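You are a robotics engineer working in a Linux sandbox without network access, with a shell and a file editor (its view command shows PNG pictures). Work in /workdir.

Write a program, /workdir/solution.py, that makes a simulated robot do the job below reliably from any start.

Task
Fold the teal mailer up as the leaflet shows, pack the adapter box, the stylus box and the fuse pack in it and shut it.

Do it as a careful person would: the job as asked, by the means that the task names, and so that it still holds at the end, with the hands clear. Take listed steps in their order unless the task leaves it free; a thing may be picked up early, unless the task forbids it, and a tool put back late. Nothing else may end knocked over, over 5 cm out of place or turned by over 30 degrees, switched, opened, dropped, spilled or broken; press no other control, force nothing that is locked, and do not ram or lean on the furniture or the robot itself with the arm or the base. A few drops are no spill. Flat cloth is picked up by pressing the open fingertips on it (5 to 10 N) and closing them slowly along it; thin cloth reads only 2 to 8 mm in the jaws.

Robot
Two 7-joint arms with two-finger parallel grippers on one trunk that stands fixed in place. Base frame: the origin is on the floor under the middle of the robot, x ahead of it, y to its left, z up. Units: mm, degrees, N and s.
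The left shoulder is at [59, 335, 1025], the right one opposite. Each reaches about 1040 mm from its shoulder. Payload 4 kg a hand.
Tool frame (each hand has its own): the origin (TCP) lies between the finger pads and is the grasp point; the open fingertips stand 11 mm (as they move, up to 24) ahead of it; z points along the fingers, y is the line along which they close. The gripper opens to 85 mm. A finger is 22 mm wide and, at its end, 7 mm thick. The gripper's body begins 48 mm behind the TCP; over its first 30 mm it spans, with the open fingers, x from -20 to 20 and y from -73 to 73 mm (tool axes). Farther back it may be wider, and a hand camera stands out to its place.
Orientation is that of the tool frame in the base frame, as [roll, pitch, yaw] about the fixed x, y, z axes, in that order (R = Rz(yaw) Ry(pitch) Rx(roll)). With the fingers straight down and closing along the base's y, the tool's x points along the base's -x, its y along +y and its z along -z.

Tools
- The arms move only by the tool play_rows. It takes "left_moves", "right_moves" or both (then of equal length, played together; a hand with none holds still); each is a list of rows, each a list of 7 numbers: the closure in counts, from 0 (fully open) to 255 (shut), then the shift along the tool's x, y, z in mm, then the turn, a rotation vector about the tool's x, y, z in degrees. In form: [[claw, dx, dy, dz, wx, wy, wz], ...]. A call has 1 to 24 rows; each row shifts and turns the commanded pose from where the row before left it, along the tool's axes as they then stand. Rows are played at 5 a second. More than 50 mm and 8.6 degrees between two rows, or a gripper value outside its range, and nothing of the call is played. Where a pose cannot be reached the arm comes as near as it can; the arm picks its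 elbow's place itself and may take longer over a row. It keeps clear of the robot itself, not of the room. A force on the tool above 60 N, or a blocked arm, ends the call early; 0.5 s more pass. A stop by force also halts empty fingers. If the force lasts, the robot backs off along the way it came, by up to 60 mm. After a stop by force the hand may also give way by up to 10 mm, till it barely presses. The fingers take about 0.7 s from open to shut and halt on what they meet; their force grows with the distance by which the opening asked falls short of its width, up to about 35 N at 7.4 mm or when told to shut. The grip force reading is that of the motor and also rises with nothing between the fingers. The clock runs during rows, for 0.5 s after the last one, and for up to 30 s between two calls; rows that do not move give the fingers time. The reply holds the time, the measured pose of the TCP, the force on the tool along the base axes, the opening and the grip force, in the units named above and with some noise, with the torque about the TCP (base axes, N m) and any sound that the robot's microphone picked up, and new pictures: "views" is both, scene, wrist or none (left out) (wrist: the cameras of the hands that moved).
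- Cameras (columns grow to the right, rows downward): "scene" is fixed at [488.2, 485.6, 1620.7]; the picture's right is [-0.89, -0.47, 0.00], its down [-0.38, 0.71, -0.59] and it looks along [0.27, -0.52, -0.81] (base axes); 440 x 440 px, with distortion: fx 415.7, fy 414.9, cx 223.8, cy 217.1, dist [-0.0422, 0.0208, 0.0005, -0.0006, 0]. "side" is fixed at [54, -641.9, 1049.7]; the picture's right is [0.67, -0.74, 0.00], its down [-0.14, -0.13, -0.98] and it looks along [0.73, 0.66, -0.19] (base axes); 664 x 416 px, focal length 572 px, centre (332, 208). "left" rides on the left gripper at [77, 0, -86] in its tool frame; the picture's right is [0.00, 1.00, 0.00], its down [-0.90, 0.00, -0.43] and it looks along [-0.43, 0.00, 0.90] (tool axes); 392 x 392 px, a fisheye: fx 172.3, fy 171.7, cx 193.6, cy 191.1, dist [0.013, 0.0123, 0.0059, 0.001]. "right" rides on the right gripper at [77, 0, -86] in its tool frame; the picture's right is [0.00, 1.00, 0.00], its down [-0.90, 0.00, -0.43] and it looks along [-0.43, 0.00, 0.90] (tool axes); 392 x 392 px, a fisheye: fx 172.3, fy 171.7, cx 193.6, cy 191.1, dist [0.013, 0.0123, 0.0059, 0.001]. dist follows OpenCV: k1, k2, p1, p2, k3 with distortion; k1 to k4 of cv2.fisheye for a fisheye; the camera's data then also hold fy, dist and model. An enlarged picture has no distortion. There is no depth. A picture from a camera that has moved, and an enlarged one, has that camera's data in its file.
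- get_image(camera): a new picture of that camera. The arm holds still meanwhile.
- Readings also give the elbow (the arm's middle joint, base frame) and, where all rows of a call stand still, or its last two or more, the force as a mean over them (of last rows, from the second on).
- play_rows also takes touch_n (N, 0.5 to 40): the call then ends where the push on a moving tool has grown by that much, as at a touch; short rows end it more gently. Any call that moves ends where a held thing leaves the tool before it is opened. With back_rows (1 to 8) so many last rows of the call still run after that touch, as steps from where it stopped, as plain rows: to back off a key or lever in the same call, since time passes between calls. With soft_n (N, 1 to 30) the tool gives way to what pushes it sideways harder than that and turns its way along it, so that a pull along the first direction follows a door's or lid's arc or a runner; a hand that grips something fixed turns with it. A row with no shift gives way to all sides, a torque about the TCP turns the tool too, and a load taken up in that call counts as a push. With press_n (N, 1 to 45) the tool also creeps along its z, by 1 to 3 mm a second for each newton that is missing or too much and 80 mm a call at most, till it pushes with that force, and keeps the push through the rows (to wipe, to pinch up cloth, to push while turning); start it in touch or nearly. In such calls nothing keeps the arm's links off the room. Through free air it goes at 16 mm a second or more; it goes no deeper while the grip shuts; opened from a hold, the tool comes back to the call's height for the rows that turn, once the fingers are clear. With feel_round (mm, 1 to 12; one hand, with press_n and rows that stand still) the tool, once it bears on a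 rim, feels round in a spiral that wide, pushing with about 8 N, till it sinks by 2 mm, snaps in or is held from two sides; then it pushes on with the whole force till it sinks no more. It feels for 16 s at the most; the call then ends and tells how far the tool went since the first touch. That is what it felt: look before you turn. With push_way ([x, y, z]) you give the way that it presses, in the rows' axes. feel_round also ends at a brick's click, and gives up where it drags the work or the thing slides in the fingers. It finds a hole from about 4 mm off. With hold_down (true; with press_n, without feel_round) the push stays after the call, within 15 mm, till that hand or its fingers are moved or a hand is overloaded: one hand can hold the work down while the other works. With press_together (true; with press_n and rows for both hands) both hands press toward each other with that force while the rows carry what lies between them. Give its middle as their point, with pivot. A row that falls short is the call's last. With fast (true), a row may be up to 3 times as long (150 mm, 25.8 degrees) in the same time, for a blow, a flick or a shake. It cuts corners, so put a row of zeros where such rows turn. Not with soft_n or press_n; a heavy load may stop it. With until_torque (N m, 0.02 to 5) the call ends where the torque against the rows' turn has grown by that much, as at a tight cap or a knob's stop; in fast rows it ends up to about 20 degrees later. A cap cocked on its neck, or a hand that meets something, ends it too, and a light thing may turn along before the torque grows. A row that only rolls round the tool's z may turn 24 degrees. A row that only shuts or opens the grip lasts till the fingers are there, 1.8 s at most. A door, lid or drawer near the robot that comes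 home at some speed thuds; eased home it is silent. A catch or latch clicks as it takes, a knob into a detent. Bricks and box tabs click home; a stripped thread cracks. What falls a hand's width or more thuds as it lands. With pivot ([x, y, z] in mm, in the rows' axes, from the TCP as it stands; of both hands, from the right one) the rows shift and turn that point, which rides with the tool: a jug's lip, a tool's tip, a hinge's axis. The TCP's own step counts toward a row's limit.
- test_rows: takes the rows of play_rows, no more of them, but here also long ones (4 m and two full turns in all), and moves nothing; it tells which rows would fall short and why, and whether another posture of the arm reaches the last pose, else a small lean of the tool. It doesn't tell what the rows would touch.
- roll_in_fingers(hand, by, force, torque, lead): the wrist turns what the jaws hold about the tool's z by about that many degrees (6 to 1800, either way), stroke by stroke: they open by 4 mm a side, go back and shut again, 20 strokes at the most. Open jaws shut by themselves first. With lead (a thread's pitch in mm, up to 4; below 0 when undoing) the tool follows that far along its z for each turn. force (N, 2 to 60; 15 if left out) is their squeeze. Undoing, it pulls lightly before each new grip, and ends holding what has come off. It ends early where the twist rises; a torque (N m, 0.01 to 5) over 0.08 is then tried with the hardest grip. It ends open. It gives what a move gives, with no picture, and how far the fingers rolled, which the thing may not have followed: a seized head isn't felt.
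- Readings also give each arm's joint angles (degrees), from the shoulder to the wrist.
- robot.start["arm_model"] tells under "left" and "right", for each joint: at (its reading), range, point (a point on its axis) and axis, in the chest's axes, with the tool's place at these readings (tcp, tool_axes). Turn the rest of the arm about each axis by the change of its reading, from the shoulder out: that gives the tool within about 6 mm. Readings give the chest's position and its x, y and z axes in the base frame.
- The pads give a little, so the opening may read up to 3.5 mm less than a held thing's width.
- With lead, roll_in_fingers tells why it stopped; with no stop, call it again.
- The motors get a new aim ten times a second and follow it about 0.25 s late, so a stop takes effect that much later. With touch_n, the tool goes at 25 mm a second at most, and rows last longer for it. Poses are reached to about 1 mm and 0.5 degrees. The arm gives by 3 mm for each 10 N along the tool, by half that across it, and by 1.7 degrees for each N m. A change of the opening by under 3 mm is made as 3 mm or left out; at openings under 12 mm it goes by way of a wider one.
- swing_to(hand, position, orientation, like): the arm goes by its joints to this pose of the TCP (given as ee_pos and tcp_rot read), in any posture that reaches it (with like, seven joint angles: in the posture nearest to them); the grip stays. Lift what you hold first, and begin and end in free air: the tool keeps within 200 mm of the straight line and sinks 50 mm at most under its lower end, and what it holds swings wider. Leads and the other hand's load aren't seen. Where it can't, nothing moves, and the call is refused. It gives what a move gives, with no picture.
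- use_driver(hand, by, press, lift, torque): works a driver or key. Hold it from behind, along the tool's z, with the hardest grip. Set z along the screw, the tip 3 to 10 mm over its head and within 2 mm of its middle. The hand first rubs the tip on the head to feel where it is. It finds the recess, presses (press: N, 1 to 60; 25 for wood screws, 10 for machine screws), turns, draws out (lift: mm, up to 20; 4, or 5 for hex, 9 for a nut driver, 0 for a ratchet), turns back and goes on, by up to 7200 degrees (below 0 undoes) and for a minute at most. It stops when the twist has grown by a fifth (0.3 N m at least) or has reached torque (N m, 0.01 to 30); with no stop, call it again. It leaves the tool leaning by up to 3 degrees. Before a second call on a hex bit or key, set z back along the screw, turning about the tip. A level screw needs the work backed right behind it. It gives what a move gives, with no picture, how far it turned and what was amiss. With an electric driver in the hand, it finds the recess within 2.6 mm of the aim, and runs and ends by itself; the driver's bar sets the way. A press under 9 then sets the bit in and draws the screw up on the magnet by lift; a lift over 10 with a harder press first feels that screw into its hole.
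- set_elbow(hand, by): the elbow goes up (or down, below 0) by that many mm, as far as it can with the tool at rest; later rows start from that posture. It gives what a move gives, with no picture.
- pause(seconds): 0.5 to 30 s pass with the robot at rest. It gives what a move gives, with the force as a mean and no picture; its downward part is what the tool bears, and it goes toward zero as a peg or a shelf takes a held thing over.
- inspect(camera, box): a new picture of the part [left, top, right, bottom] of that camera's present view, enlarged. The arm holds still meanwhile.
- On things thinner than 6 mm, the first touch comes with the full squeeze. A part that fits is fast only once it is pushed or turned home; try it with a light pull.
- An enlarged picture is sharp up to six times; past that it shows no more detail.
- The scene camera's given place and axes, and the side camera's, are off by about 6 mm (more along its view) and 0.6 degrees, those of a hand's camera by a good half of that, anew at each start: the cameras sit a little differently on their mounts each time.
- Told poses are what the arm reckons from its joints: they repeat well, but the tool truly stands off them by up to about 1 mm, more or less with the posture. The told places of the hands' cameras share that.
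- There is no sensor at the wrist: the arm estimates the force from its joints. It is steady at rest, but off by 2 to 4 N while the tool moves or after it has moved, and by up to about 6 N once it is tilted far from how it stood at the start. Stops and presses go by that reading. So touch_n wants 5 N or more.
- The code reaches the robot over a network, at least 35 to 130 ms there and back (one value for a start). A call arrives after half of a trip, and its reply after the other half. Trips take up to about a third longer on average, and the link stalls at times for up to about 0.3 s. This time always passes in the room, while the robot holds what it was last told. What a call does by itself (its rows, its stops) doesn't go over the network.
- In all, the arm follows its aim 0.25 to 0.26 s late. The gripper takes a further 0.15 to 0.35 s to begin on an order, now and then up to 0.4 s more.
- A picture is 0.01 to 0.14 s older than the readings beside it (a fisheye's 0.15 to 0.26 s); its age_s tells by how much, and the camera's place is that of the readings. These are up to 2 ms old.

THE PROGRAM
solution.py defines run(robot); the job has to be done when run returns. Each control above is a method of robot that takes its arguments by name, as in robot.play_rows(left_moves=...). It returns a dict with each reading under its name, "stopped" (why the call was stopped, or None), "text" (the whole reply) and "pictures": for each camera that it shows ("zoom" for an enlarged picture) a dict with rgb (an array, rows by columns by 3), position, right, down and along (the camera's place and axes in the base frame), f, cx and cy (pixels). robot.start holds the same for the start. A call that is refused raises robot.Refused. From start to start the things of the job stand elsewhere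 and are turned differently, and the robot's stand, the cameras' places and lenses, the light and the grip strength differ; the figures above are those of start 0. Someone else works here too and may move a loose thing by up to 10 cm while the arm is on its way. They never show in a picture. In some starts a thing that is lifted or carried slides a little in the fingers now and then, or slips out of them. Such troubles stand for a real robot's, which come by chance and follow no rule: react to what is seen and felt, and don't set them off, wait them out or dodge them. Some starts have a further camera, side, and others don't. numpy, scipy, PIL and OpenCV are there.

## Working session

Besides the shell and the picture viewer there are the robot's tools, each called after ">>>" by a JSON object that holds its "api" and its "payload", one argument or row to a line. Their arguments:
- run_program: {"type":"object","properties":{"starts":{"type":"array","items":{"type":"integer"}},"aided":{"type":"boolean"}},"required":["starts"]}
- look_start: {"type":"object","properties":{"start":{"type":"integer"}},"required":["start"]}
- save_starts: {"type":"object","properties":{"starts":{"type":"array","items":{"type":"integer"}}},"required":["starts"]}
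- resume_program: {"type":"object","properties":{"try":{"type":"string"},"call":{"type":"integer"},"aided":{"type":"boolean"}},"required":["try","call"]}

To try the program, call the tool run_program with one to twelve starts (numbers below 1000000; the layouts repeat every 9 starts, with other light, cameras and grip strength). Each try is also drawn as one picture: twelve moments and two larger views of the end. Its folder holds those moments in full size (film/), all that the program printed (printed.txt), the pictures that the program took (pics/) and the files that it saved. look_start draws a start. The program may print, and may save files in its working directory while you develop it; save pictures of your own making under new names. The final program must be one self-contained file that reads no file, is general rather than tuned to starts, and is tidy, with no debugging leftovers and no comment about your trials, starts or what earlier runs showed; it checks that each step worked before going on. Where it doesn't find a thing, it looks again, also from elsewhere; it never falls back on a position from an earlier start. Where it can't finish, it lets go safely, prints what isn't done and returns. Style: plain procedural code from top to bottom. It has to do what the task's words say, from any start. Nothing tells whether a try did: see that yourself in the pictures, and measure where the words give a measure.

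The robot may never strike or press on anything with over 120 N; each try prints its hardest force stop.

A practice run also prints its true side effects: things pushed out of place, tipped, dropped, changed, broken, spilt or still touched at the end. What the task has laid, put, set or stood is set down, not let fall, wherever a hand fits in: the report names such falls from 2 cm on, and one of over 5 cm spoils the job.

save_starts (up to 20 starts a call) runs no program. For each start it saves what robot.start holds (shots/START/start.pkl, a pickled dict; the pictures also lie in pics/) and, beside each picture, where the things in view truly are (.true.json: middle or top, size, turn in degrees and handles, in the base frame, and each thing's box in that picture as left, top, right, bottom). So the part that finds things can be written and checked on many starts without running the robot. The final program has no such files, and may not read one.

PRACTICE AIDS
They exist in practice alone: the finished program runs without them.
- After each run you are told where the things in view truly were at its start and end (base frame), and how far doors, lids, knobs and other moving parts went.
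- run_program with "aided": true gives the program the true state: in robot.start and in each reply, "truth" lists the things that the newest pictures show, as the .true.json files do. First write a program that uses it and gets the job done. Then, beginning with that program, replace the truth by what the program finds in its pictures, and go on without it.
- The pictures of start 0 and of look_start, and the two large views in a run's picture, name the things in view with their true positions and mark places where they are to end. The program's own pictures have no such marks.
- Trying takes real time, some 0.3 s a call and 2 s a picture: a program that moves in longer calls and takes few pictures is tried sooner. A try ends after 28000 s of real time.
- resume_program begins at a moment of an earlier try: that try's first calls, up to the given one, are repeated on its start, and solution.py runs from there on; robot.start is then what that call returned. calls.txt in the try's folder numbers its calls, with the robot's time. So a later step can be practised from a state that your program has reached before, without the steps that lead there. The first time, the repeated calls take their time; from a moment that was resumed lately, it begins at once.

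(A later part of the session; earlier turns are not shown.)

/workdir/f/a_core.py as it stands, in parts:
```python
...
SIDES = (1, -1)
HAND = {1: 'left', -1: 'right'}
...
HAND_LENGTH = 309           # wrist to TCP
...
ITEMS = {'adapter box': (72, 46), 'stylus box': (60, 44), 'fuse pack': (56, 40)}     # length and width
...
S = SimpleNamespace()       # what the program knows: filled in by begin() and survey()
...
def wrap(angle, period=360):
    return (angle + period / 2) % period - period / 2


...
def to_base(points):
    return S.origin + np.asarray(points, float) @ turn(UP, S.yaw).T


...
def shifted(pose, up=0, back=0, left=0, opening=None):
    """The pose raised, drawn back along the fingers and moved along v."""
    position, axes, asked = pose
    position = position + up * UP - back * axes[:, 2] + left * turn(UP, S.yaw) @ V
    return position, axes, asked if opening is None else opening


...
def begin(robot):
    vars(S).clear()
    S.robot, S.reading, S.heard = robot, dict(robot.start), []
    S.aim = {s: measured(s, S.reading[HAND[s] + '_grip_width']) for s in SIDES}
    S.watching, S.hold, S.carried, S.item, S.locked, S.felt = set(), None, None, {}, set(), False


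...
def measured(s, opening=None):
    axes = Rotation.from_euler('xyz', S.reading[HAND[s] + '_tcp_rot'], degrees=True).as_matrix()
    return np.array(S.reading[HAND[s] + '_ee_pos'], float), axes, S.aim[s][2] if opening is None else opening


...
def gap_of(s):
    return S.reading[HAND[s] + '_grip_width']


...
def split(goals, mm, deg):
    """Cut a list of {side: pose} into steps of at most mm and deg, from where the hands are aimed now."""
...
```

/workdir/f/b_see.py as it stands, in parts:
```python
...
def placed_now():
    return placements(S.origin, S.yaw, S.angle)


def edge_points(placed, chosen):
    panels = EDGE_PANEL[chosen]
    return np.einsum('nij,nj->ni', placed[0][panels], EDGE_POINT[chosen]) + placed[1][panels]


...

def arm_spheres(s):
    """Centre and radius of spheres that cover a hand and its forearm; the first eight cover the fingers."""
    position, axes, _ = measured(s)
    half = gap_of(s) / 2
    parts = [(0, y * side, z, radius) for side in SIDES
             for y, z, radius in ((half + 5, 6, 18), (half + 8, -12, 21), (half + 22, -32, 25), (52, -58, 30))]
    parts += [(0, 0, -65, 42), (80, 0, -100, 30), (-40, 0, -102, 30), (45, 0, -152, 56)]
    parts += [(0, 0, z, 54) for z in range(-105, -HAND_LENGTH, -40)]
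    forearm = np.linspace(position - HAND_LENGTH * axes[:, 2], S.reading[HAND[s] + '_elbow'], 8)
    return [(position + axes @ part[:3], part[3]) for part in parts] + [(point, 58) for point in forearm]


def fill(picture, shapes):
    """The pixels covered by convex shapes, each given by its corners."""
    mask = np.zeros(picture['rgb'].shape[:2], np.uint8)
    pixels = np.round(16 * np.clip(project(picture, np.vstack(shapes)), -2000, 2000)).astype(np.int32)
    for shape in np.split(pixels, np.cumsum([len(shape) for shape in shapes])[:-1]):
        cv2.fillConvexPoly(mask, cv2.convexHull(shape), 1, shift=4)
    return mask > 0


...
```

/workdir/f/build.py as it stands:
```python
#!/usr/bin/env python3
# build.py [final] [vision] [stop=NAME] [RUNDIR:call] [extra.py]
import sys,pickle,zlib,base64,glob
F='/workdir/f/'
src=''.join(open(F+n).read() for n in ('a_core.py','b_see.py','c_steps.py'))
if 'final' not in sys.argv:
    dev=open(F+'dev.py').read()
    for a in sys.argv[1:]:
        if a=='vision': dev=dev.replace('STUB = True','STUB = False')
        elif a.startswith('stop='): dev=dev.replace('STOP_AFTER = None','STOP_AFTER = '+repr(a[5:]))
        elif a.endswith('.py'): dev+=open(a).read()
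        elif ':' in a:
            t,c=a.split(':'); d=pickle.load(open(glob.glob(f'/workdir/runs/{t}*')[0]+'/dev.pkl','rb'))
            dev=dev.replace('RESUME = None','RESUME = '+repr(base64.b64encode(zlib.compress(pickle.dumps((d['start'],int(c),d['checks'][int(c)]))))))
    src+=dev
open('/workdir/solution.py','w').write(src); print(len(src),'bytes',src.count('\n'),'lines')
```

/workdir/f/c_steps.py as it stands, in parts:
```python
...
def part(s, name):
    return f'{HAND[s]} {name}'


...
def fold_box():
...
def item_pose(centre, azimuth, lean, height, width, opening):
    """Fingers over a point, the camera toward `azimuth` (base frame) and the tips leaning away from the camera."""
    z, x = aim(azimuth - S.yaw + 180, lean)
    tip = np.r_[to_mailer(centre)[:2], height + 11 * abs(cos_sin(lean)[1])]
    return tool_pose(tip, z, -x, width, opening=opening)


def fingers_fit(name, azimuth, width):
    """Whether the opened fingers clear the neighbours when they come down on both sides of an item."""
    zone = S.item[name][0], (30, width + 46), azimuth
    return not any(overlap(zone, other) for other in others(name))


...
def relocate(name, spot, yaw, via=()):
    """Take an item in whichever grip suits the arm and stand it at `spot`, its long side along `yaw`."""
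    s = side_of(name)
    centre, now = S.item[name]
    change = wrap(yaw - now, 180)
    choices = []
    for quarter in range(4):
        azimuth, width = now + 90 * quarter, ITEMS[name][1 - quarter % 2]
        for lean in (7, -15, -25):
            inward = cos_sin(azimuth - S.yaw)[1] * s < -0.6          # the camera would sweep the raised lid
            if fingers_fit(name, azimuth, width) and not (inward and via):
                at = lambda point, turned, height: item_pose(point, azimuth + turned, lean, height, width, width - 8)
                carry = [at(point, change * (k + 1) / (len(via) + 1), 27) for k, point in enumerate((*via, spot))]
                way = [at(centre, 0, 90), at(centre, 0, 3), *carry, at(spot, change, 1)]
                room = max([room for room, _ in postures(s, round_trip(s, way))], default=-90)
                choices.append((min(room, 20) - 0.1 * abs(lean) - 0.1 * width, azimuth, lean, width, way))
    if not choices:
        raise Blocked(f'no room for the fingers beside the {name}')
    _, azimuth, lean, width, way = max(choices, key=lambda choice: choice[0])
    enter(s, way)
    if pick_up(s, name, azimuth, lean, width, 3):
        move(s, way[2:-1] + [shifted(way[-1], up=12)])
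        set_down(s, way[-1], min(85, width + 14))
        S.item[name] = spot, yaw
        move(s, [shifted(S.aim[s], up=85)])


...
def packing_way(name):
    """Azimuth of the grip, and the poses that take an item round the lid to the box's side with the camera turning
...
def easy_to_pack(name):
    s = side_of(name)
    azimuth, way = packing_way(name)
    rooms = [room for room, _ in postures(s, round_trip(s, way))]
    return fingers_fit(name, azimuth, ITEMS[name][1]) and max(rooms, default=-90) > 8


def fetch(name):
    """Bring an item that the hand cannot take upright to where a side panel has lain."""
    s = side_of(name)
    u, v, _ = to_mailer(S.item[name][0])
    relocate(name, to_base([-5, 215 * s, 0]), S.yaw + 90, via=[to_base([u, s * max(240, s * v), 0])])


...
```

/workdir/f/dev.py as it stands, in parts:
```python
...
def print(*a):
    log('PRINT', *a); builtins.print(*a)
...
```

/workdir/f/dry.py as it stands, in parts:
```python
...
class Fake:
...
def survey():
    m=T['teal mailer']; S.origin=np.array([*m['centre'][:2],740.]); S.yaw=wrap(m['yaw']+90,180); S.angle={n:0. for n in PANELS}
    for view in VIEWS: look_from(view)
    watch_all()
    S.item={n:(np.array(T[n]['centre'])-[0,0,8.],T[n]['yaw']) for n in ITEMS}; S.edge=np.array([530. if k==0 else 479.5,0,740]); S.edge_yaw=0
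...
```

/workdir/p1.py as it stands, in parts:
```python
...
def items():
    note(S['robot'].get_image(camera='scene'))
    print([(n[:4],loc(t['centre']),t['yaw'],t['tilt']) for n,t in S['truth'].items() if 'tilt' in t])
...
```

```bash
cd /workdir; python3 - <<'E'
p='/workdir/f/b_see.py'; s=open(p).read()
old=s[s.index('def arm_spheres(s):'):s.index('def fill(picture')]
new='''def hand_spheres(pose):
    """Centre and radius of spheres that cover a hand up to its wrist; the first eight cover the fingers."""
    position, axes, half = pose[0], pose[1], pose[2] / 2
    parts = [(0, y * side, z, radius) for side in SIDES
             for y, z, radius in ((half + 5, 6, 18), (half + 8, -12, 21), (half + 22, -32, 25), (52, -58, 30))]
    parts += [(0, 0, -65, 42), (80, 0, -100, 30), (-40, 0, -102, 30), (45, 0, -152, 56)]
    parts += [(0, 0, z, 54) for z in range(-105, -HAND_LENGTH, -40)]
    return [(position + axes @ part[:3], part[3]) for part in parts]


def arm_spheres(s):
    """The same for a hand as it stands, with its forearm."""
    pose = measured(s, gap_of(s))
    forearm = np.linspace(pose[0] - HAND_LENGTH * pose[1][:, 2], S.reading[HAND[s] + '_elbow'], 8)
    return hand_spheres(pose) + [(point, 58) for point in forearm]


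def intrusion(pose):
    """How deep an open hand that comes down to this pose would reach into the raised parts of the mailer."""
    points = edge_points(placed_now(), slice(None))
    points = points[points[:, 2] > S.origin[2] + 20]
    spheres = [sphere for up in (0, 30, 60, 90) for sphere in hand_spheres(shifted(pose, up=up, opening=70))]
    return max((radius - np.linalg.norm(points - centre, axis=1)).max(initial=0) for centre, radius in spheres)


'''
s=s.replace(old,new); open(p,'w').write(s)
p='/workdir/f/c_steps.py'; s=open(p).read()
s=s.replace("for lean in (7, -15, -25):","for lean in (7, -15, -25, 25):")
s=s.replace("""                choices.append((min(room, 20) - 0.1 * abs(lean) - 0.1 * width, azimuth, lean, width, way))
""","""                merit = min(room, 20) - intrusion(way[1]) - 0.1 * abs(lean) - 8 * (lean > 7) - 0.1 * width
                choices.append((merit, azimuth, lean, width, way))
""")
s=s.replace("""    return fingers_fit(name, azimuth, ITEMS[name][1]) and max(rooms, default=-90) > 8""","""    return fingers_fit(name, azimuth, ITEMS[name][1]) and intrusion(way[1]) < 8 and max(rooms, default=-90) > 8""")
open(p,'w').write(s)
E
cat > /tmp/near.py <<'E'
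import sys
sys.argv=['x','2']
src=open('/workdir/f/dry.py').read().split('robot=Fake()')[0]
exec(src)
robot=Fake(); begin(robot); survey(); fold_box()
print(S.origin,S.yaw,{k:v for k,v in S.angle.items() if 'lid' in k or 'tuck' in k})
for name,s in (('adapter box',1),('fuse pack',-1)):
  for u,v,yaw in ((-5,215,90),(-5,170,90),(-5,135,90),(30,150,90),(60,150,80),(60,180,90),(110,150,70),(186,128,90),(130,100,60),(-60,150,90),(60,140,20)):
    S.item={name:(to_base([u,v*s,0]),S.yaw+yaw)}
    az,way=packing_way(name)
    print(name,u,v,yaw,'intr',round(intrusion(way[1])),'easy',easy_to_pack(name))
    if not easy_to_pack(name):
        _p=pick_up
        def pick_up(s_,n,az,lean,w,d):
            print('      ->',round(wrap(az-S.yaw)),lean,w,'intr',round(intrusion(item_pose(S.item[n][0],az,lean,3,w,w)))); return False
        try: fetch(name)
        except Blocked as e: print('      BLOCKED',e)
        pick_up=_p
E
python3 /tmp/near.py
```

```text
squared [574.5  -5.  740. ]
[574.5  -5.  740. ] 0.0 {'lid': 0.0, 'tuck flap': 0.0, 'left lid wing': -3, 'right lid wing': 0.0}
adapter box -5 215 90 intr 0 easy True
adapter box -5 170 90 intr 0 easy True
adapter box -5 135 90 intr 19 easy False
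relocate adapter box [569.5 130.  740. ] -> [570. 210. 740.]
      -> 90 25 46 intr 3
adapter box 30 150 90 intr 16 easy False
relocate adapter box [604.5 145.  740. ] -> [570. 210. 740.]
      -> 90 25 46 intr 0
adapter box 60 150 80 intr 24 easy False
relocate adapter box [634.5 145.  740. ] -> [570. 210. 740.]
      -> 80 25 46 intr 0
adapter box 60 180 90 intr 10 easy False
relocate adapter box [634.5 175.  740. ] -> [570. 210. 740.]
      -> 90 25 46 intr 0
adapter box 110 150 70 intr 0 easy True
adapter box 186 128 90 intr 0 easy False
relocate adapter box [760.5 123.  740. ] -> [570. 210. 740.]
      -> -180 7 72 intr 0
adapter box 130 100 60 intr 0 easy True
adapter box -60 150 90 intr 0 easy True
adapter box 60 140 20 intr 34 easy False
relocate adapter box [634.5 135.  740. ] -> [570. 210. 740.]
      -> -160 -15 46 intr 17
fuse pack -5 215 90 intr 0 easy True
fuse pack -5 170 90 intr 0 easy True
fuse pack -5 135 90 intr 20 easy False
relocate fuse pack [ 569.5 -140.   740. ] -> [ 570. -220.  740.]
      -> -90 25 40 intr 3
fuse pack 30 150 90 intr 17 easy False
relocate fuse pack [ 604.5 -155.   740. ] -> [ 570. -220.  740.]
      -> -90 25 40 intr 0
fuse pack 60 150 80 intr 24 easy False
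relocate fuse pack [ 634.5 -155.   740. ] -> [ 570. -220.  740.]
      -> -100 25 40 intr 0
fuse pack 60 180 90 intr 9 easy False
relocate fuse pack [ 634.5 -185.   740. ] -> [ 570. -220.  740.]
      -> -90 7 40 intr 9
fuse pack 110 150 70 intr 23 easy False
relocate fuse pack [ 684.5 -155.   740. ] -> [ 570. -220.  740.]
      -> -20 7 56 intr 0
fuse pack 186 128 90 intr 0 easy False
relocate fuse pack [ 760.5 -133.   740. ] -> [ 570. -220.  740.]
      -> -180 7 56 intr 0
fuse pack 130 100 60 intr 4 easy True
fuse pack -60 150 90 intr 0 easy True
fuse pack 60 140 20 intr 42 easy False
relocate fuse pack [ 634.5 -145.   740. ] -> [ 570. -220.  740.]
      -> 20 -25 40 intr 21
```

```bash
cd /workdir; for k in 0 1 2 3 4 5 6 7 8; do python3 f/dry.py $k 2>&1 | grep "pick\|tight\|Gave\|Stopped" | tr '\n' ';' | sed 's/  pick//g'; echo; done; for y in 130 180 -130 -180; do echo "== y $y"; python3 f/dry.py 2 $y 575 "-1 if S.origin[1] >= 0 else 1" 2>&1 | grep -v squared | sort | uniq -c | sort -rn | head -6; done
```

```text
 adapter box 86 7 46; stylus box -17 -15 60; stylus box 90 7 44; fuse pack -25 -15 56; fuse pack -90 7 40;
 adapter box 93 7 46; stylus box 16 -25 60; stylus box 90 7 44; fuse pack -112 7 40;
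 adapter box 85 7 46; stylus box 99 7 44; fuse pack -134 7 40;
 adapter box 91 7 46; stylus box -5 -15 60; stylus box 90 7 44; fuse pack 12 -25 56; fuse pack -90 7 40;
 adapter box 75 7 46; stylus box 176 7 60; stylus box 90 7 44; fuse pack -124 7 40;
 adapter box 84 7 46; stylus box -31 -15 60; stylus box 90 7 44; fuse pack 13 -15 56; fuse pack -90 7 40;
 adapter box -101 7 46; adapter box 90 7 46; stylus box 102 7 44; fuse pack -48 -15 56; fuse pack -90 7 40;
 adapter box 75 7 46; stylus box 85 7 44; fuse pack -63 7 40;
 adapter box 173 7 72; adapter box -180 7 72; adapter box 90 7 46; stylus box 116 7 44; fuse pack -92 7 40;
== y 130
      1 layout 2 calls 270 swings 62 rows 1161 9
      1 The mailer is folded, packed and shut.
      1   tight ['rise:309', 'watch:331'] right -129 [61, 100, -87, -129, -170, -105, 243]
      1   tight ['rise:309', 'watch:331'] left 9 [29, 22, 9, 124, -100, -11, 83]
      1   tight ['lift_lid:1190', 'fold_box:6'] right -129 [62, 103, -92, -129, -174, -103, 244]
      1   tight ['lift_lid:1188', 'fold_box:6'] right -121 [84, 121, -99, -120, -210, -71, 253]
== y 180
      1 layout 2 calls 255 swings 62 rows 1058 10
      1 The mailer is folded, packed and shut.
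      1 Stopped while trying to lift the lid: the right arm finds no way to [ 626.   57. 1025.]
      1   tight ['rise:309', 'watch:331'] left -32 [10, 32, -9, 115, 66, 14, -80]
      1   tight ['rise:309', 'watch:331'] left -228 [26, 14, 14, 124, -115, -7, 106]
      1   tight ['release:996', 'hold:977'] left -3 [31, 36, 19, 117, 80, -3, -99]
== y -130
      1 layout 2 calls 270 swings 62 rows 1161 10
      1 The mailer is folded, packed and shut.
      1   tight ['rise:309', 'watch:331'] right 9 [29, 22, 9, 124, -100, -11, 83]
      1   tight ['lift_edge:1152', 'lift_lid:1177'] left -103 [34, 85, -71, 2, -103, -81, 144]
      1   tight ['lift_edge:1151', 'lift_lid:1177'] left -116 [37, 86, -69, -5, -105, -81, 147]
== y -180
      1 layout 2 calls 255 swings 62 rows 1058 10
      1 The mailer is folded, packed and shut.
      1 Stopped while trying to lift the lid: the left arm finds no way to [ 626.  -57. 1025.]
      1   tight ['rise:309', 'watch:331'] right -27 [10, 32, -9, 115, 67, 14, -80]
      1   tight ['rise:309', 'watch:331'] right -234 [27, 14, 15, 124, -115, -7, 106]
      1   tight ['release:996', 'hold:977'] right -4 [30, 36, 19, 117, 80, -3, -98]
```

```bash
cd /workdir
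python3 f/build.py; python3 -c "import ast;ast.parse(open('solution.py').read())"
```

```text
81931 bytes 1814 lines
```

>>> {"api": "run_program", "payload": {
  "starts": [32,33,34,35,36,37,38,39,40,41,42,43],
  "aided": true
}}

```text
start 32: the program ran to its end; ended at 1067 s after 444 calls; force stops 0; side effects: none; picture: runs/066_start32/film.png
truly, at the start (base frame, mm): teal mailer middle [609.0, -61.0, 741.0], turned -79.0 degrees; adapter box middle [716.0, 197.0, 748.0], turned -96.0 degrees; teal mailer inside top [613.0, -60.0, 743.0], turned -79.0 degrees; stylus box middle [803.0, 189.0, 748.0], turned -121.0 degrees; fuse pack middle [849.0, -390.0, 748.0], turned -77.0 degrees; teal mailer right inner wall middle [647.0, -251.0, 741.0], turned to -0.0 degrees (shut 90.0, open 0.0); teal mailer right front ear middle [551.0, -187.0, 741.0], turned to -0.0 degrees (shut 90.0, open 0.0); teal mailer right wall top middle [640.0, -218.0, 741.0], turned to -0.0 degrees (shut 90.0, open 0.0); teal mailer right outer wall middle [633.0, -184.0, 741.0], turned to -0.0 degrees (shut 90.0, open 0.0); teal mailer left inner wall middle [572.0, 129.0, 741.0], turned to -0.0 degrees (shut 90.0, open 0.0); teal mailer left wall top middle [578.0, 96.0, 741.0], turned to -0.0 degrees (shut 90.0, open 0.0); teal mailer left outer wall middle [585.0, 62.0, 741.0], turned to -0.0 degrees (shut 90.0, open 0.0); teal mailer left front ear middle [508.0, 34.0, 741.0], turned to -0.0 degrees (shut 90.0, open 0.0); teal mailer right back ear middle [711.0, -156.0, 741.0], turned to 0.0 degrees (shut 90.0, open 0.0); teal mailer front wall middle [528.0, -77.0, 741.0], turned to 0.0 degrees (shut 90.0, open 0.0); teal mailer left back ear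 middle [668.0, 65.0, 741.0], turned to 0.0 degrees (shut 90.0, open 0.0)
truly, at the end (base frame, mm): teal mailer middle [596.0, -53.0, 741.0], turned -91.0 degrees; adapter box middle [600.0, 2.0, 751.0], turned 0.0 degrees; teal mailer inside top [600.0, -53.0, 743.0], turned -91.0 degrees; stylus box middle [597.0, -107.0, 751.0], turned -1.0 degrees; fuse pack middle [598.0, -53.0, 751.0], turned 179.0 degrees; teal mailer right wall top middle [594.0, -143.0, 805.0], turned to 90.3 degrees (shut 90.0, open 0.0); teal mailer left wall top middle [598.0, 37.0, 804.0], turned to 91.3 degrees (shut 90.0, open 0.0); teal mailer right lid wing middle [595.0, -135.0, 780.0], turned to 89.0 degrees (shut 90.0, open 0.0); teal mailer right outer wall middle [594.0, -146.0, 773.0], turned to 89.6 degrees (shut 90.0, open 0.0); teal mailer left lid wing middle [599.0, 29.0, 780.0], turned to 89.0 degrees (shut 90.0, open 0.0); teal mailer right inner wall middle [594.0, -139.0, 774.0], turned to 89.0 degrees (shut 90.0, open 0.0); teal mailer left outer wall middle [598.0, 41.0, 773.0], turned to 89.6 degrees (shut 90.0, open 0.0); teal mailer right front ear middle [565.0, -142.0, 772.0], turned to 89.4 degrees (shut 90.0, open 0.0); teal mailer left inner wall middle [598.0, 34.0, 774.0], turned to 88.1 degrees (shut 90.0, open 0.0); teal mailer left front ear middle [569.0, 38.0, 772.0], turned to 89.4 degrees (shut 90.0, open 0.0); teal mailer right back ear middle [622.0, -144.0, 771.0], turned to 89.5 degrees (shut 90.0, open 0.0)
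truly, parts that move: teal mailer right inner wall turns from 90 (shut) to 0 (open) degrees: -0 at the start, -0 to 131.6 on the way, 89 at the end; teal mailer right front ear turns from 90 (shut) to 0 (open) degrees: -0 at the start, -26.8 to 166.2 on the way, 89.4 at the end; teal mailer right wall top turns from 90 (shut) to 0 (open) degrees: -0 at the start, -0 to 92.7 on the way, 90.3 at the end; teal mailer right outer wall turns from 90 (shut) to 0 (open) degrees: -0 at the start, -0.2 to 90.5 on the way, 89.6 at the end; teal mailer left inner wall turns from 90 (shut) to 0 (open) degrees: -0 at the start, -0 to 133.3 on the way, 88.1 at the end; teal mailer left wall top turns from 90 (shut) to 0 (open) degrees: -0 at the start, -0 to 92.3 on the way, 91.3 at the end; teal mailer left outer wall turns from 90 (shut) to 0 (open) degrees: -0 at the start, -0.1 to 90.5 on the way, 89.6 at the end; teal mailer left front ear turns from 90 (shut) to 0 (open) degrees: -0 at the start, -26.8 to 165 on the way, 89.4 at the end
Stopped while trying to pack the fuse pack: stopped in row 9 (right hand): the held thing left the tool; the commanded pose is now the measured one
The mailer is folded, packed and shut.
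calls 444 clock 1064.7 real 2107 last ['shut the lid']

start 33: the program ran to its end; ended at 1126 s after 446 calls; force stops 0; side effects: none; picture: runs/066_start33/film.png
truly, at the start (base frame, mm): teal mailer middle [624.0, -121.0, 741.0], turned -68.0 degrees; adapter box middle [566.0, 211.0, 748.0], turned -101.0 degrees; teal mailer inside top [627.0, -119.0, 743.0], turned -68.0 degrees; stylus box middle [668.0, 165.0, 748.0], turned -78.0 degrees; fuse pack middle [823.0, -344.0, 748.0], turned -138.0 degrees; teal mailer right front ear middle [591.0, -256.0, 741.0], turned to -0.0 degrees (shut 90.0, open 0.0); teal mailer front wall middle [547.0, -152.0, 741.0], turned to 0.0 degrees (shut 90.0, open 0.0); teal mailer right outer wall middle [672.0, -236.0, 741.0], turned to -0.0 degrees (shut 90.0, open 0.0); teal mailer right wall top middle [685.0, -269.0, 741.0], turned to -0.0 degrees (shut 90.0, open 0.0); teal mailer right inner wall middle [698.0, -300.0, 741.0], turned to -0.0 degrees (shut 90.0, open 0.0); teal mailer right back ear middle [742.0, -194.0, 741.0], turned to 0.0 degrees (shut 90.0, open 0.0); teal mailer left front ear middle [505.0, -48.0, 741.0], turned to -0.0 degrees (shut 90.0, open 0.0); teal mailer left inner wall middle [550.0, 58.0, 741.0], turned to -0.0 degrees (shut 90.0, open 0.0); teal mailer back wall middle [701.0, -89.0, 741.0], turned to -0.0 degrees (shut 90.0, open 0.0); teal mailer left wall top middle [563.0, 27.0, 741.0], turned to -0.0 degrees (shut 90.0, open 0.0); teal mailer left outer wall middle [576.0, -5.0, 741.0], turned to -0.0 degrees (shut 90.0, open 0.0)
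truly, at the end (base frame, mm): teal mailer middle [600.0, -105.0, 741.0], turned -91.0 degrees; adapter box middle [606.0, -50.0, 751.0], turned -2.0 degrees; teal mailer inside top [604.0, -105.0, 743.0], turned -91.0 degrees; stylus box middle [607.0, -159.0, 751.0], turned 2.0 degrees; fuse pack middle [605.0, -105.0, 751.0], turned 180.0 degrees; teal mailer right wall top middle [599.0, -195.0, 804.0], turned to 90.5 degrees (shut 90.0, open 0.0); teal mailer left wall top middle [601.0, -15.0, 804.0], turned to 91.9 degrees (shut 90.0, open 0.0); teal mailer right lid wing middle [600.0, -187.0, 779.0], turned to 89.0 degrees (shut 90.0, open 0.0); teal mailer right outer wall middle [599.0, -198.0, 773.0], turned to 89.6 degrees (shut 90.0, open 0.0); teal mailer left lid wing middle [602.0, -23.0, 779.0], turned to 89.7 degrees (shut 90.0, open 0.0); teal mailer right inner wall middle [599.0, -191.0, 774.0], turned to 88.8 degrees (shut 90.0, open 0.0); teal mailer left outer wall middle [601.0, -11.0, 773.0], turned to 89.6 degrees (shut 90.0, open 0.0); teal mailer right front ear middle [569.0, -195.0, 772.0], turned to 89.4 degrees (shut 90.0, open 0.0); teal mailer left inner wall middle [601.0, -18.0, 774.0], turned to 87.5 degrees (shut 90.0, open 0.0); teal mailer right back ear middle [627.0, -195.0, 771.0], turned to 89.5 degrees (shut 90.0, open 0.0); teal mailer left front ear middle [571.0, -14.0, 772.0], turned to 89.4 degrees (shut 90.0, open 0.0)
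truly, parts that move: teal mailer right front ear turns from 90 (shut) to 0 (open) degrees: -0 at the start, -26.6 to 166.3 on the way, 89.4 at the end; teal mailer front wall turns from 90 (shut) to 0 (open) degrees: 0 at the start, 0 to 147.8 on the way, 89.3 at the end; teal mailer right outer wall turns from 90 (shut) to 0 (open) degrees: -0 at the start, -0.2 to 90.5 on the way, 89.6 at the end; teal mailer right wall top turns from 90 (shut) to 0 (open) degrees: -0 at the start, -0 to 93.7 on the way, 90.5 at the end; teal mailer right inner wall turns from 90 (shut) to 0 (open) degrees: -0 at the start, -0 to 134 on the way, 88.8 at the end; teal mailer right back ear turns from 90 (shut) to 0 (open) degrees: 0 at the start, -28.3 to 155.5 on the way, 89.5 at the end; teal mailer left front ear turns from 90 (shut) to 0 (open) degrees: -0 at the start, -26.6 to 165.4 on the way, 89.4 at the end; teal mailer left inner wall turns from 90 (shut) to 0 (open) degrees: -0 at the start, -0 to 134.2 on the way, 87.5 at the end
The mailer is folded, packed and shut.
calls 446 clock 1122.4 real 2167 last ['shut the lid']

start 34: the program ran to its end; ended at 1004 s after 404 calls; force stops 0; side effects: none; picture: runs/066_start34/film.png
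truly, at the start (base frame, mm): teal mailer middle [630.0, -44.0, 741.0], turned -88.0 degrees; adapter box middle [669.0, 254.0, 748.0], turned -105.0 degrees; teal mailer inside top [634.0, -43.0, 743.0], turned -88.0 degrees; stylus box middle [751.0, 260.0, 748.0], turned -95.0 degrees; fuse pack middle [748.0, -342.0, 748.0], turned -63.0 degrees; teal mailer right front ear middle [552.0, -159.0, 741.0], turned to -0.0 degrees (shut 90.0, open 0.0); teal mailer right wall top middle [636.0, -203.0, 741.0], turned to -0.0 degrees (shut 90.0, open 0.0); teal mailer right inner wall middle [637.0, -237.0, 741.0], turned to -0.0 degrees (shut 90.0, open 0.0); teal mailer right outer wall middle [634.0, -169.0, 741.0], turned to -0.0 degrees (shut 90.0, open 0.0); teal mailer left inner wall middle [623.0, 150.0, 741.0], turned to -0.0 degrees (shut 90.0, open 0.0); teal mailer front wall middle [547.0, -47.0, 741.0], turned to 0.0 degrees (shut 90.0, open 0.0); teal mailer left front ear middle [544.0, 66.0, 741.0], turned to -0.0 degrees (shut 90.0, open 0.0); teal mailer left wall top middle [624.0, 116.0, 741.0], turned to -0.0 degrees (shut 90.0, open 0.0); teal mailer right back ear middle [715.0, -153.0, 741.0], turned to 0.0 degrees (shut 90.0, open 0.0); teal mailer left outer wall middle [625.0, 81.0, 741.0], turned to -0.0 degrees (shut 90.0, open 0.0); teal mailer back wall middle [713.0, -41.0, 741.0], turned to -0.0 degrees (shut 90.0, open 0.0)
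truly, at the end (base frame, mm): teal mailer middle [590.0, -44.0, 741.0], turned -92.0 degrees; adapter box middle [597.0, 10.0, 751.0], turned -2.0 degrees; teal mailer inside top [594.0, -44.0, 743.0], turned -92.0 degrees; stylus box middle [595.0, -97.0, 751.0], turned 0.0 degrees; fuse pack middle [593.0, -43.0, 751.0], turned 177.0 degrees; teal mailer right wall top middle [587.0, -134.0, 805.0], turned to 90.4 degrees (shut 90.0, open 0.0); teal mailer left wall top middle [594.0, 46.0, 804.0], turned to 90.6 degrees (shut 90.0, open 0.0); teal mailer right lid wing middle [588.0, -126.0, 780.0], turned to 89.0 degrees (shut 90.0, open 0.0); teal mailer right outer wall middle [587.0, -137.0, 773.0], turned to 89.6 degrees (shut 90.0, open 0.0); teal mailer left lid wing middle [595.0, 38.0, 780.0], turned to 89.0 degrees (shut 90.0, open 0.0); teal mailer right inner wall middle [587.0, -130.0, 774.0], turned to 89.0 degrees (shut 90.0, open 0.0); teal mailer left outer wall middle [594.0, 50.0, 773.0], turned to 89.6 degrees (shut 90.0, open 0.0); teal mailer right front ear middle [557.0, -133.0, 772.0], turned to 89.4 degrees (shut 90.0, open 0.0); teal mailer right back ear middle [615.0, -135.0, 771.0], turned to 89.5 degrees (shut 90.0, open 0.0); teal mailer left inner wall middle [594.0, 43.0, 774.0], turned to 88.7 degrees (shut 90.0, open 0.0); teal mailer left front ear middle [565.0, 47.0, 772.0], turned to 89.4 degrees (shut 90.0, open 0.0)
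truly, parts that move: teal mailer right front ear turns from 90 (shut) to 0 (open) degrees: -0 at the start, -26.4 to 166.9 on the way, 89.4 at the end; teal mailer right wall top turns from 90 (shut) to 0 (open) degrees: -0 at the start, -0 to 92.3 on the way, 90.4 at the end; teal mailer right inner wall turns from 90 (shut) to 0 (open) degrees: -0 at the start, -0 to 135.6 on the way, 89 at the end; teal mailer right outer wall turns from 90 (shut) to 0 (open) degrees: -0 at the start, -0.2 to 90.5 on the way, 89.6 at the end; teal mailer left inner wall turns from 90 (shut) to 0 (open) degrees: -0 at the start, -0 to 134.1 on the way, 88.7 at the end; teal mailer front wall turns from 90 (shut) to 0 (open) degrees: 0 at the start, 0 to 147.7 on the way, 89.3 at the end; teal mailer left front ear turns from 90 (shut) to 0 (open) degrees: -0 at the start, -26.4 to 167 on the way, 89.4 at the end; teal mailer left wall top turns from 90 (shut) to 0 (open) degrees: -0 at the start, -0 to 91.6 on the way, 90.6 at the end
The mailer is folded, packed and shut.
calls 404 clock 1001.4 real 2088 last ['shut the lid']

start 35: the program ran to its end; ended at 1096 s after 442 calls; force stops 0; side effects: none; picture: runs/066_start35/film.png
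truly, at the start (base frame, mm): teal mailer middle [611.0, -17.0, 741.0], turned -99.0 degrees; adapter box middle [748.0, 164.0, 748.0], turned -97.0 degrees; teal mailer inside top [615.0, -17.0, 743.0], turned -99.0 degrees; stylus box middle [700.0, 262.0, 748.0], turned -64.0 degrees; fuse pack middle [761.0, -296.0, 748.0], turned -92.0 degrees; teal mailer right inner wall middle [581.0, -208.0, 741.0], turned to -0.0 degrees (shut 90.0, open 0.0); teal mailer right wall top middle [586.0, -174.0, 741.0], turned to -0.0 degrees (shut 90.0, open 0.0); teal mailer right front ear middle [513.0, -115.0, 741.0], turned to -0.0 degrees (shut 90.0, open 0.0); teal mailer right outer wall middle [592.0, -140.0, 741.0], turned to -0.0 degrees (shut 90.0, open 0.0); teal mailer left inner wall middle [642.0, 175.0, 741.0], turned to -0.0 degrees (shut 90.0, open 0.0); teal mailer left wall top middle [637.0, 141.0, 741.0], turned to -0.0 degrees (shut 90.0, open 0.0); teal mailer left front ear middle [549.0, 107.0, 741.0], turned to -0.0 degrees (shut 90.0, open 0.0); teal mailer left outer wall middle [631.0, 107.0, 741.0], turned to -0.0 degrees (shut 90.0, open 0.0); teal mailer right back ear middle [674.0, -141.0, 741.0], turned to 0.0 degrees (shut 90.0, open 0.0); teal mailer front wall middle [530.0, -4.0, 741.0], turned to 0.0 degrees (shut 90.0, open 0.0); teal mailer left back ear middle [710.0, 82.0, 741.0], turned to 0.0 degrees (shut 90.0, open 0.0)
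truly, at the end (base frame, mm): teal mailer middle [597.0, -27.0, 741.0], turned -92.0 degrees; adapter box middle [603.0, 28.0, 751.0], turned -1.0 degrees; teal mailer inside top [601.0, -27.0, 743.0], turned -92.0 degrees; stylus box middle [599.0, -80.0, 751.0], turned 0.0 degrees; fuse pack middle [604.0, -27.0, 751.0], turned 178.0 degrees; teal mailer right wall top middle [594.0, -117.0, 804.0], turned to 91.0 degrees (shut 90.0, open 0.0); teal mailer left wall top middle [600.0, 63.0, 805.0], turned to 82.8 degrees (shut 90.0, open 0.0); teal mailer right lid wing middle [596.0, -110.0, 779.0], turned to 89.0 degrees (shut 90.0, open 0.0); teal mailer right outer wall middle [594.0, -121.0, 773.0], turned to 89.6 degrees (shut 90.0, open 0.0); teal mailer left lid wing middle [602.0, 55.0, 779.0], turned to 89.5 degrees (shut 90.0, open 0.0); teal mailer left outer wall middle [600.0, 66.0, 773.0], turned to 89.6 degrees (shut 90.0, open 0.0); teal mailer right inner wall middle [595.0, -114.0, 774.0], turned to 88.3 degrees (shut 90.0, open 0.0); teal mailer left inner wall middle [600.0, 59.0, 775.0], turned to 96.5 degrees (shut 90.0, open 0.0); teal mailer left front ear middle [571.0, 64.0, 772.0], turned to 89.4 degrees (shut 90.0, open 0.0); teal mailer right front ear middle [565.0, -116.0, 772.0], turned to 89.4 degrees (shut 90.0, open 0.0); teal mailer right back ear middle [623.0, -118.0, 771.0], turned to 89.5 degrees (shut 90.0, open 0.0)
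truly, parts that move: teal mailer right inner wall turns from 90 (shut) to 0 (open) degrees: -0 at the start, -0 to 132.7 on the way, 88.3 at the end; teal mailer right wall top turns from 90 (shut) to 0 (open) degrees: -0 at the start, -0 to 94.1 on the way, 91 at the end; teal mailer right front ear turns from 90 (shut) to 0 (open) degrees: -0 at the start, -27.3 to 164.7 on the way, 89.4 at the end; teal mailer right outer wall turns from 90 (shut) to 0 (open) degrees: -0 at the start, -0.2 to 90.4 on the way, 89.6 at the end; teal mailer left inner wall turns from 90 (shut) to 0 (open) degrees: -0 at the start, -0 to 136.2 on the way, 96.5 at the end; teal mailer left wall top turns from 90 (shut) to 0 (open) degrees: -0 at the start, -0 to 83.3 on the way, 82.8 at the end; teal mailer left front ear turns from 90 (shut) to 0 (open) degrees: -0 at the start, -27.3 to 165.7 on the way, 89.4 at the end; teal mailer left outer wall turns from 90 (shut) to 0 (open) degrees: -0 at the start, -0.2 to 90.5 on the way, 89.6 at the end
The mailer is folded, packed and shut.
calls 442 clock 1093.2 real 2145 last ['shut the lid']

start 36: the program ran to its end; ended at 1094 s after 434 calls; force stops 0; side effects: none; picture: runs/066_start36/film.png
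truly, at the start (base frame, mm): teal mailer middle [615.0, 56.0, 741.0], turned -99.0 degrees; adapter box middle [742.0, 317.0, 748.0], turned -94.0 degrees; teal mailer inside top [619.0, 55.0, 743.0], turned -99.0 degrees; stylus box middle [842.0, 253.0, 748.0], turned -107.0 degrees; fuse pack middle [822.0, -365.0, 748.0], turned -115.0 degrees; teal mailer right inner wall middle [583.0, -135.0, 741.0], turned to -0.0 degrees (shut 90.0, open 0.0); teal mailer right wall top middle [589.0, -102.0, 741.0], turned to -0.0 degrees (shut 90.0, open 0.0); teal mailer right front ear middle [516.0, -42.0, 741.0], turned to -0.0 degrees (shut 90.0, open 0.0); teal mailer right outer wall middle [595.0, -68.0, 741.0], turned to -0.0 degrees (shut 90.0, open 0.0); teal mailer right back ear middle [677.0, -69.0, 741.0], turned to 0.0 degrees (shut 90.0, open 0.0); teal mailer left front ear middle [553.0, 180.0, 741.0], turned to -0.0 degrees (shut 90.0, open 0.0); teal mailer left inner wall middle [647.0, 247.0, 741.0], turned to -0.0 degrees (shut 90.0, open 0.0); teal mailer left wall top middle [641.0, 213.0, 741.0], turned to -0.0 degrees (shut 90.0, open 0.0); teal mailer front wall middle [533.0, 69.0, 741.0], turned to -0.0 degrees (shut 90.0, open 0.0); teal mailer left outer wall middle [635.0, 179.0, 741.0], turned to -0.0 degrees (shut 90.0, open 0.0); teal mailer right lid wing middle [760.0, -75.0, 741.0], turned to 0.0 degrees (shut 90.0, open 0.0)
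truly, at the end (base frame, mm): teal mailer middle [622.0, 49.0, 741.0], turned -87.0 degrees; adapter box middle [623.0, 108.0, 751.0], turned 3.0 degrees; teal mailer inside top [626.0, 49.0, 743.0], turned -87.0 degrees; stylus box middle [627.0, -3.0, 751.0], turned 5.0 degrees; fuse pack middle [625.0, 50.0, 751.0], turned -177.0 degrees; teal mailer left wall top middle [617.0, 139.0, 805.0], turned to 90.2 degrees (shut 90.0, open 0.0); teal mailer right wall top middle [626.0, -41.0, 805.0], turned to 88.5 degrees (shut 90.0, open 0.0); teal mailer left lid wing middle [619.0, 132.0, 780.0], turned to 89.0 degrees (shut 90.0, open 0.0); teal mailer left outer wall middle [617.0, 143.0, 773.0], turned to 89.6 degrees (shut 90.0, open 0.0); teal mailer right lid wing middle [627.0, -33.0, 780.0], turned to 89.2 degrees (shut 90.0, open 0.0); teal mailer left inner wall middle [618.0, 136.0, 774.0], turned to 89.1 degrees (shut 90.0, open 0.0); teal mailer right outer wall middle [626.0, -44.0, 773.0], turned to 89.6 degrees (shut 90.0, open 0.0); teal mailer left front ear middle [588.0, 138.0, 772.0], turned to 89.4 degrees (shut 90.0, open 0.0); teal mailer right inner wall middle [626.0, -37.0, 774.0], turned to 90.8 degrees (shut 90.0, open 0.0); teal mailer right front ear middle [597.0, -42.0, 772.0], turned to 89.4 degrees (shut 90.0, open 0.0); teal mailer left back ear middle [646.0, 141.0, 771.0], turned to 89.5 degrees (shut 90.0, open 0.0)
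truly, parts that move: teal mailer right inner wall turns from 90 (shut) to 0 (open) degrees: -0 at the start, -0 to 133.5 on the way, 90.8 at the end; teal mailer right wall top turns from 90 (shut) to 0 (open) degrees: -0 at the start, -0 to 89.6 on the way, 88.5 at the end; teal mailer right front ear turns from 90 (shut) to 0 (open) degrees: -0 at the start, -27.8 to 168.4 on the way, 89.4 at the end; teal mailer right outer wall turns from 90 (shut) to 0 (open) degrees: -0 at the start, -0.2 to 90.5 on the way, 89.6 at the end; teal mailer right back ear turns from 90 (shut) to 0 (open) degrees: 0 at the start, -30.7 to 156.4 on the way, 89.5 at the end; teal mailer left front ear turns from 90 (shut) to 0 (open) degrees: -0 at the start, -27.8 to 166.8 on the way, 89.4 at the end; teal mailer left inner wall turns from 90 (shut) to 0 (open) degrees: -0 at the start, -0 to 132.8 on the way, 89.1 at the end; teal mailer left wall top turns from 90 (shut) to 0 (open) degrees: -0 at the start, -0 to 92.1 on the way, 90.2 at the end
The mailer is folded, packed and shut.
calls 434 clock 1090.5 real 2175 last ['shut the lid']

start 37: the program ran to its end; ended at 1008 s after 420 calls; force stops 0; side effects: none; picture: runs/066_start37/film.png
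truly, at the start (base frame, mm): teal mailer middle [596.0, 66.0, 741.0], turned -79.0 degrees; adapter box middle [706.0, 310.0, 748.0], turned -87.0 degrees; teal mailer inside top [600.0, 67.0, 743.0], turned -79.0 degrees; stylus box middle [863.0, 269.0, 748.0], turned -74.0 degrees; fuse pack middle [708.0, -250.0, 748.0], turned -112.0 degrees; teal mailer left inner wall middle [558.0, 256.0, 741.0], turned to -0.0 degrees (shut 90.0, open 0.0); teal mailer left wall top middle [565.0, 223.0, 741.0], turned to -0.0 degrees (shut 90.0, open 0.0); teal mailer left outer wall middle [572.0, 188.0, 741.0], turned to -0.0 degrees (shut 90.0, open 0.0); teal mailer left front ear middle [494.0, 160.0, 741.0], turned to -0.0 degrees (shut 90.0, open 0.0); teal mailer left back ear middle [654.0, 192.0, 741.0], turned to 0.0 degrees (shut 90.0, open 0.0); teal mailer right front ear middle [539.0, -61.0, 741.0], turned to -0.0 degrees (shut 90.0, open 0.0); teal mailer right inner wall middle [635.0, -124.0, 741.0], turned to -0.0 degrees (shut 90.0, open 0.0); teal mailer right wall top middle [628.0, -91.0, 741.0], turned to -0.0 degrees (shut 90.0, open 0.0); teal mailer right outer wall middle [621.0, -57.0, 741.0], turned to -0.0 degrees (shut 90.0, open 0.0); teal mailer left lid wing middle [737.0, 201.0, 741.0], turned to 0.0 degrees (shut 90.0, open 0.0); teal mailer front wall middle [515.0, 49.0, 741.0], turned to 0.0 degrees (shut 90.0, open 0.0)
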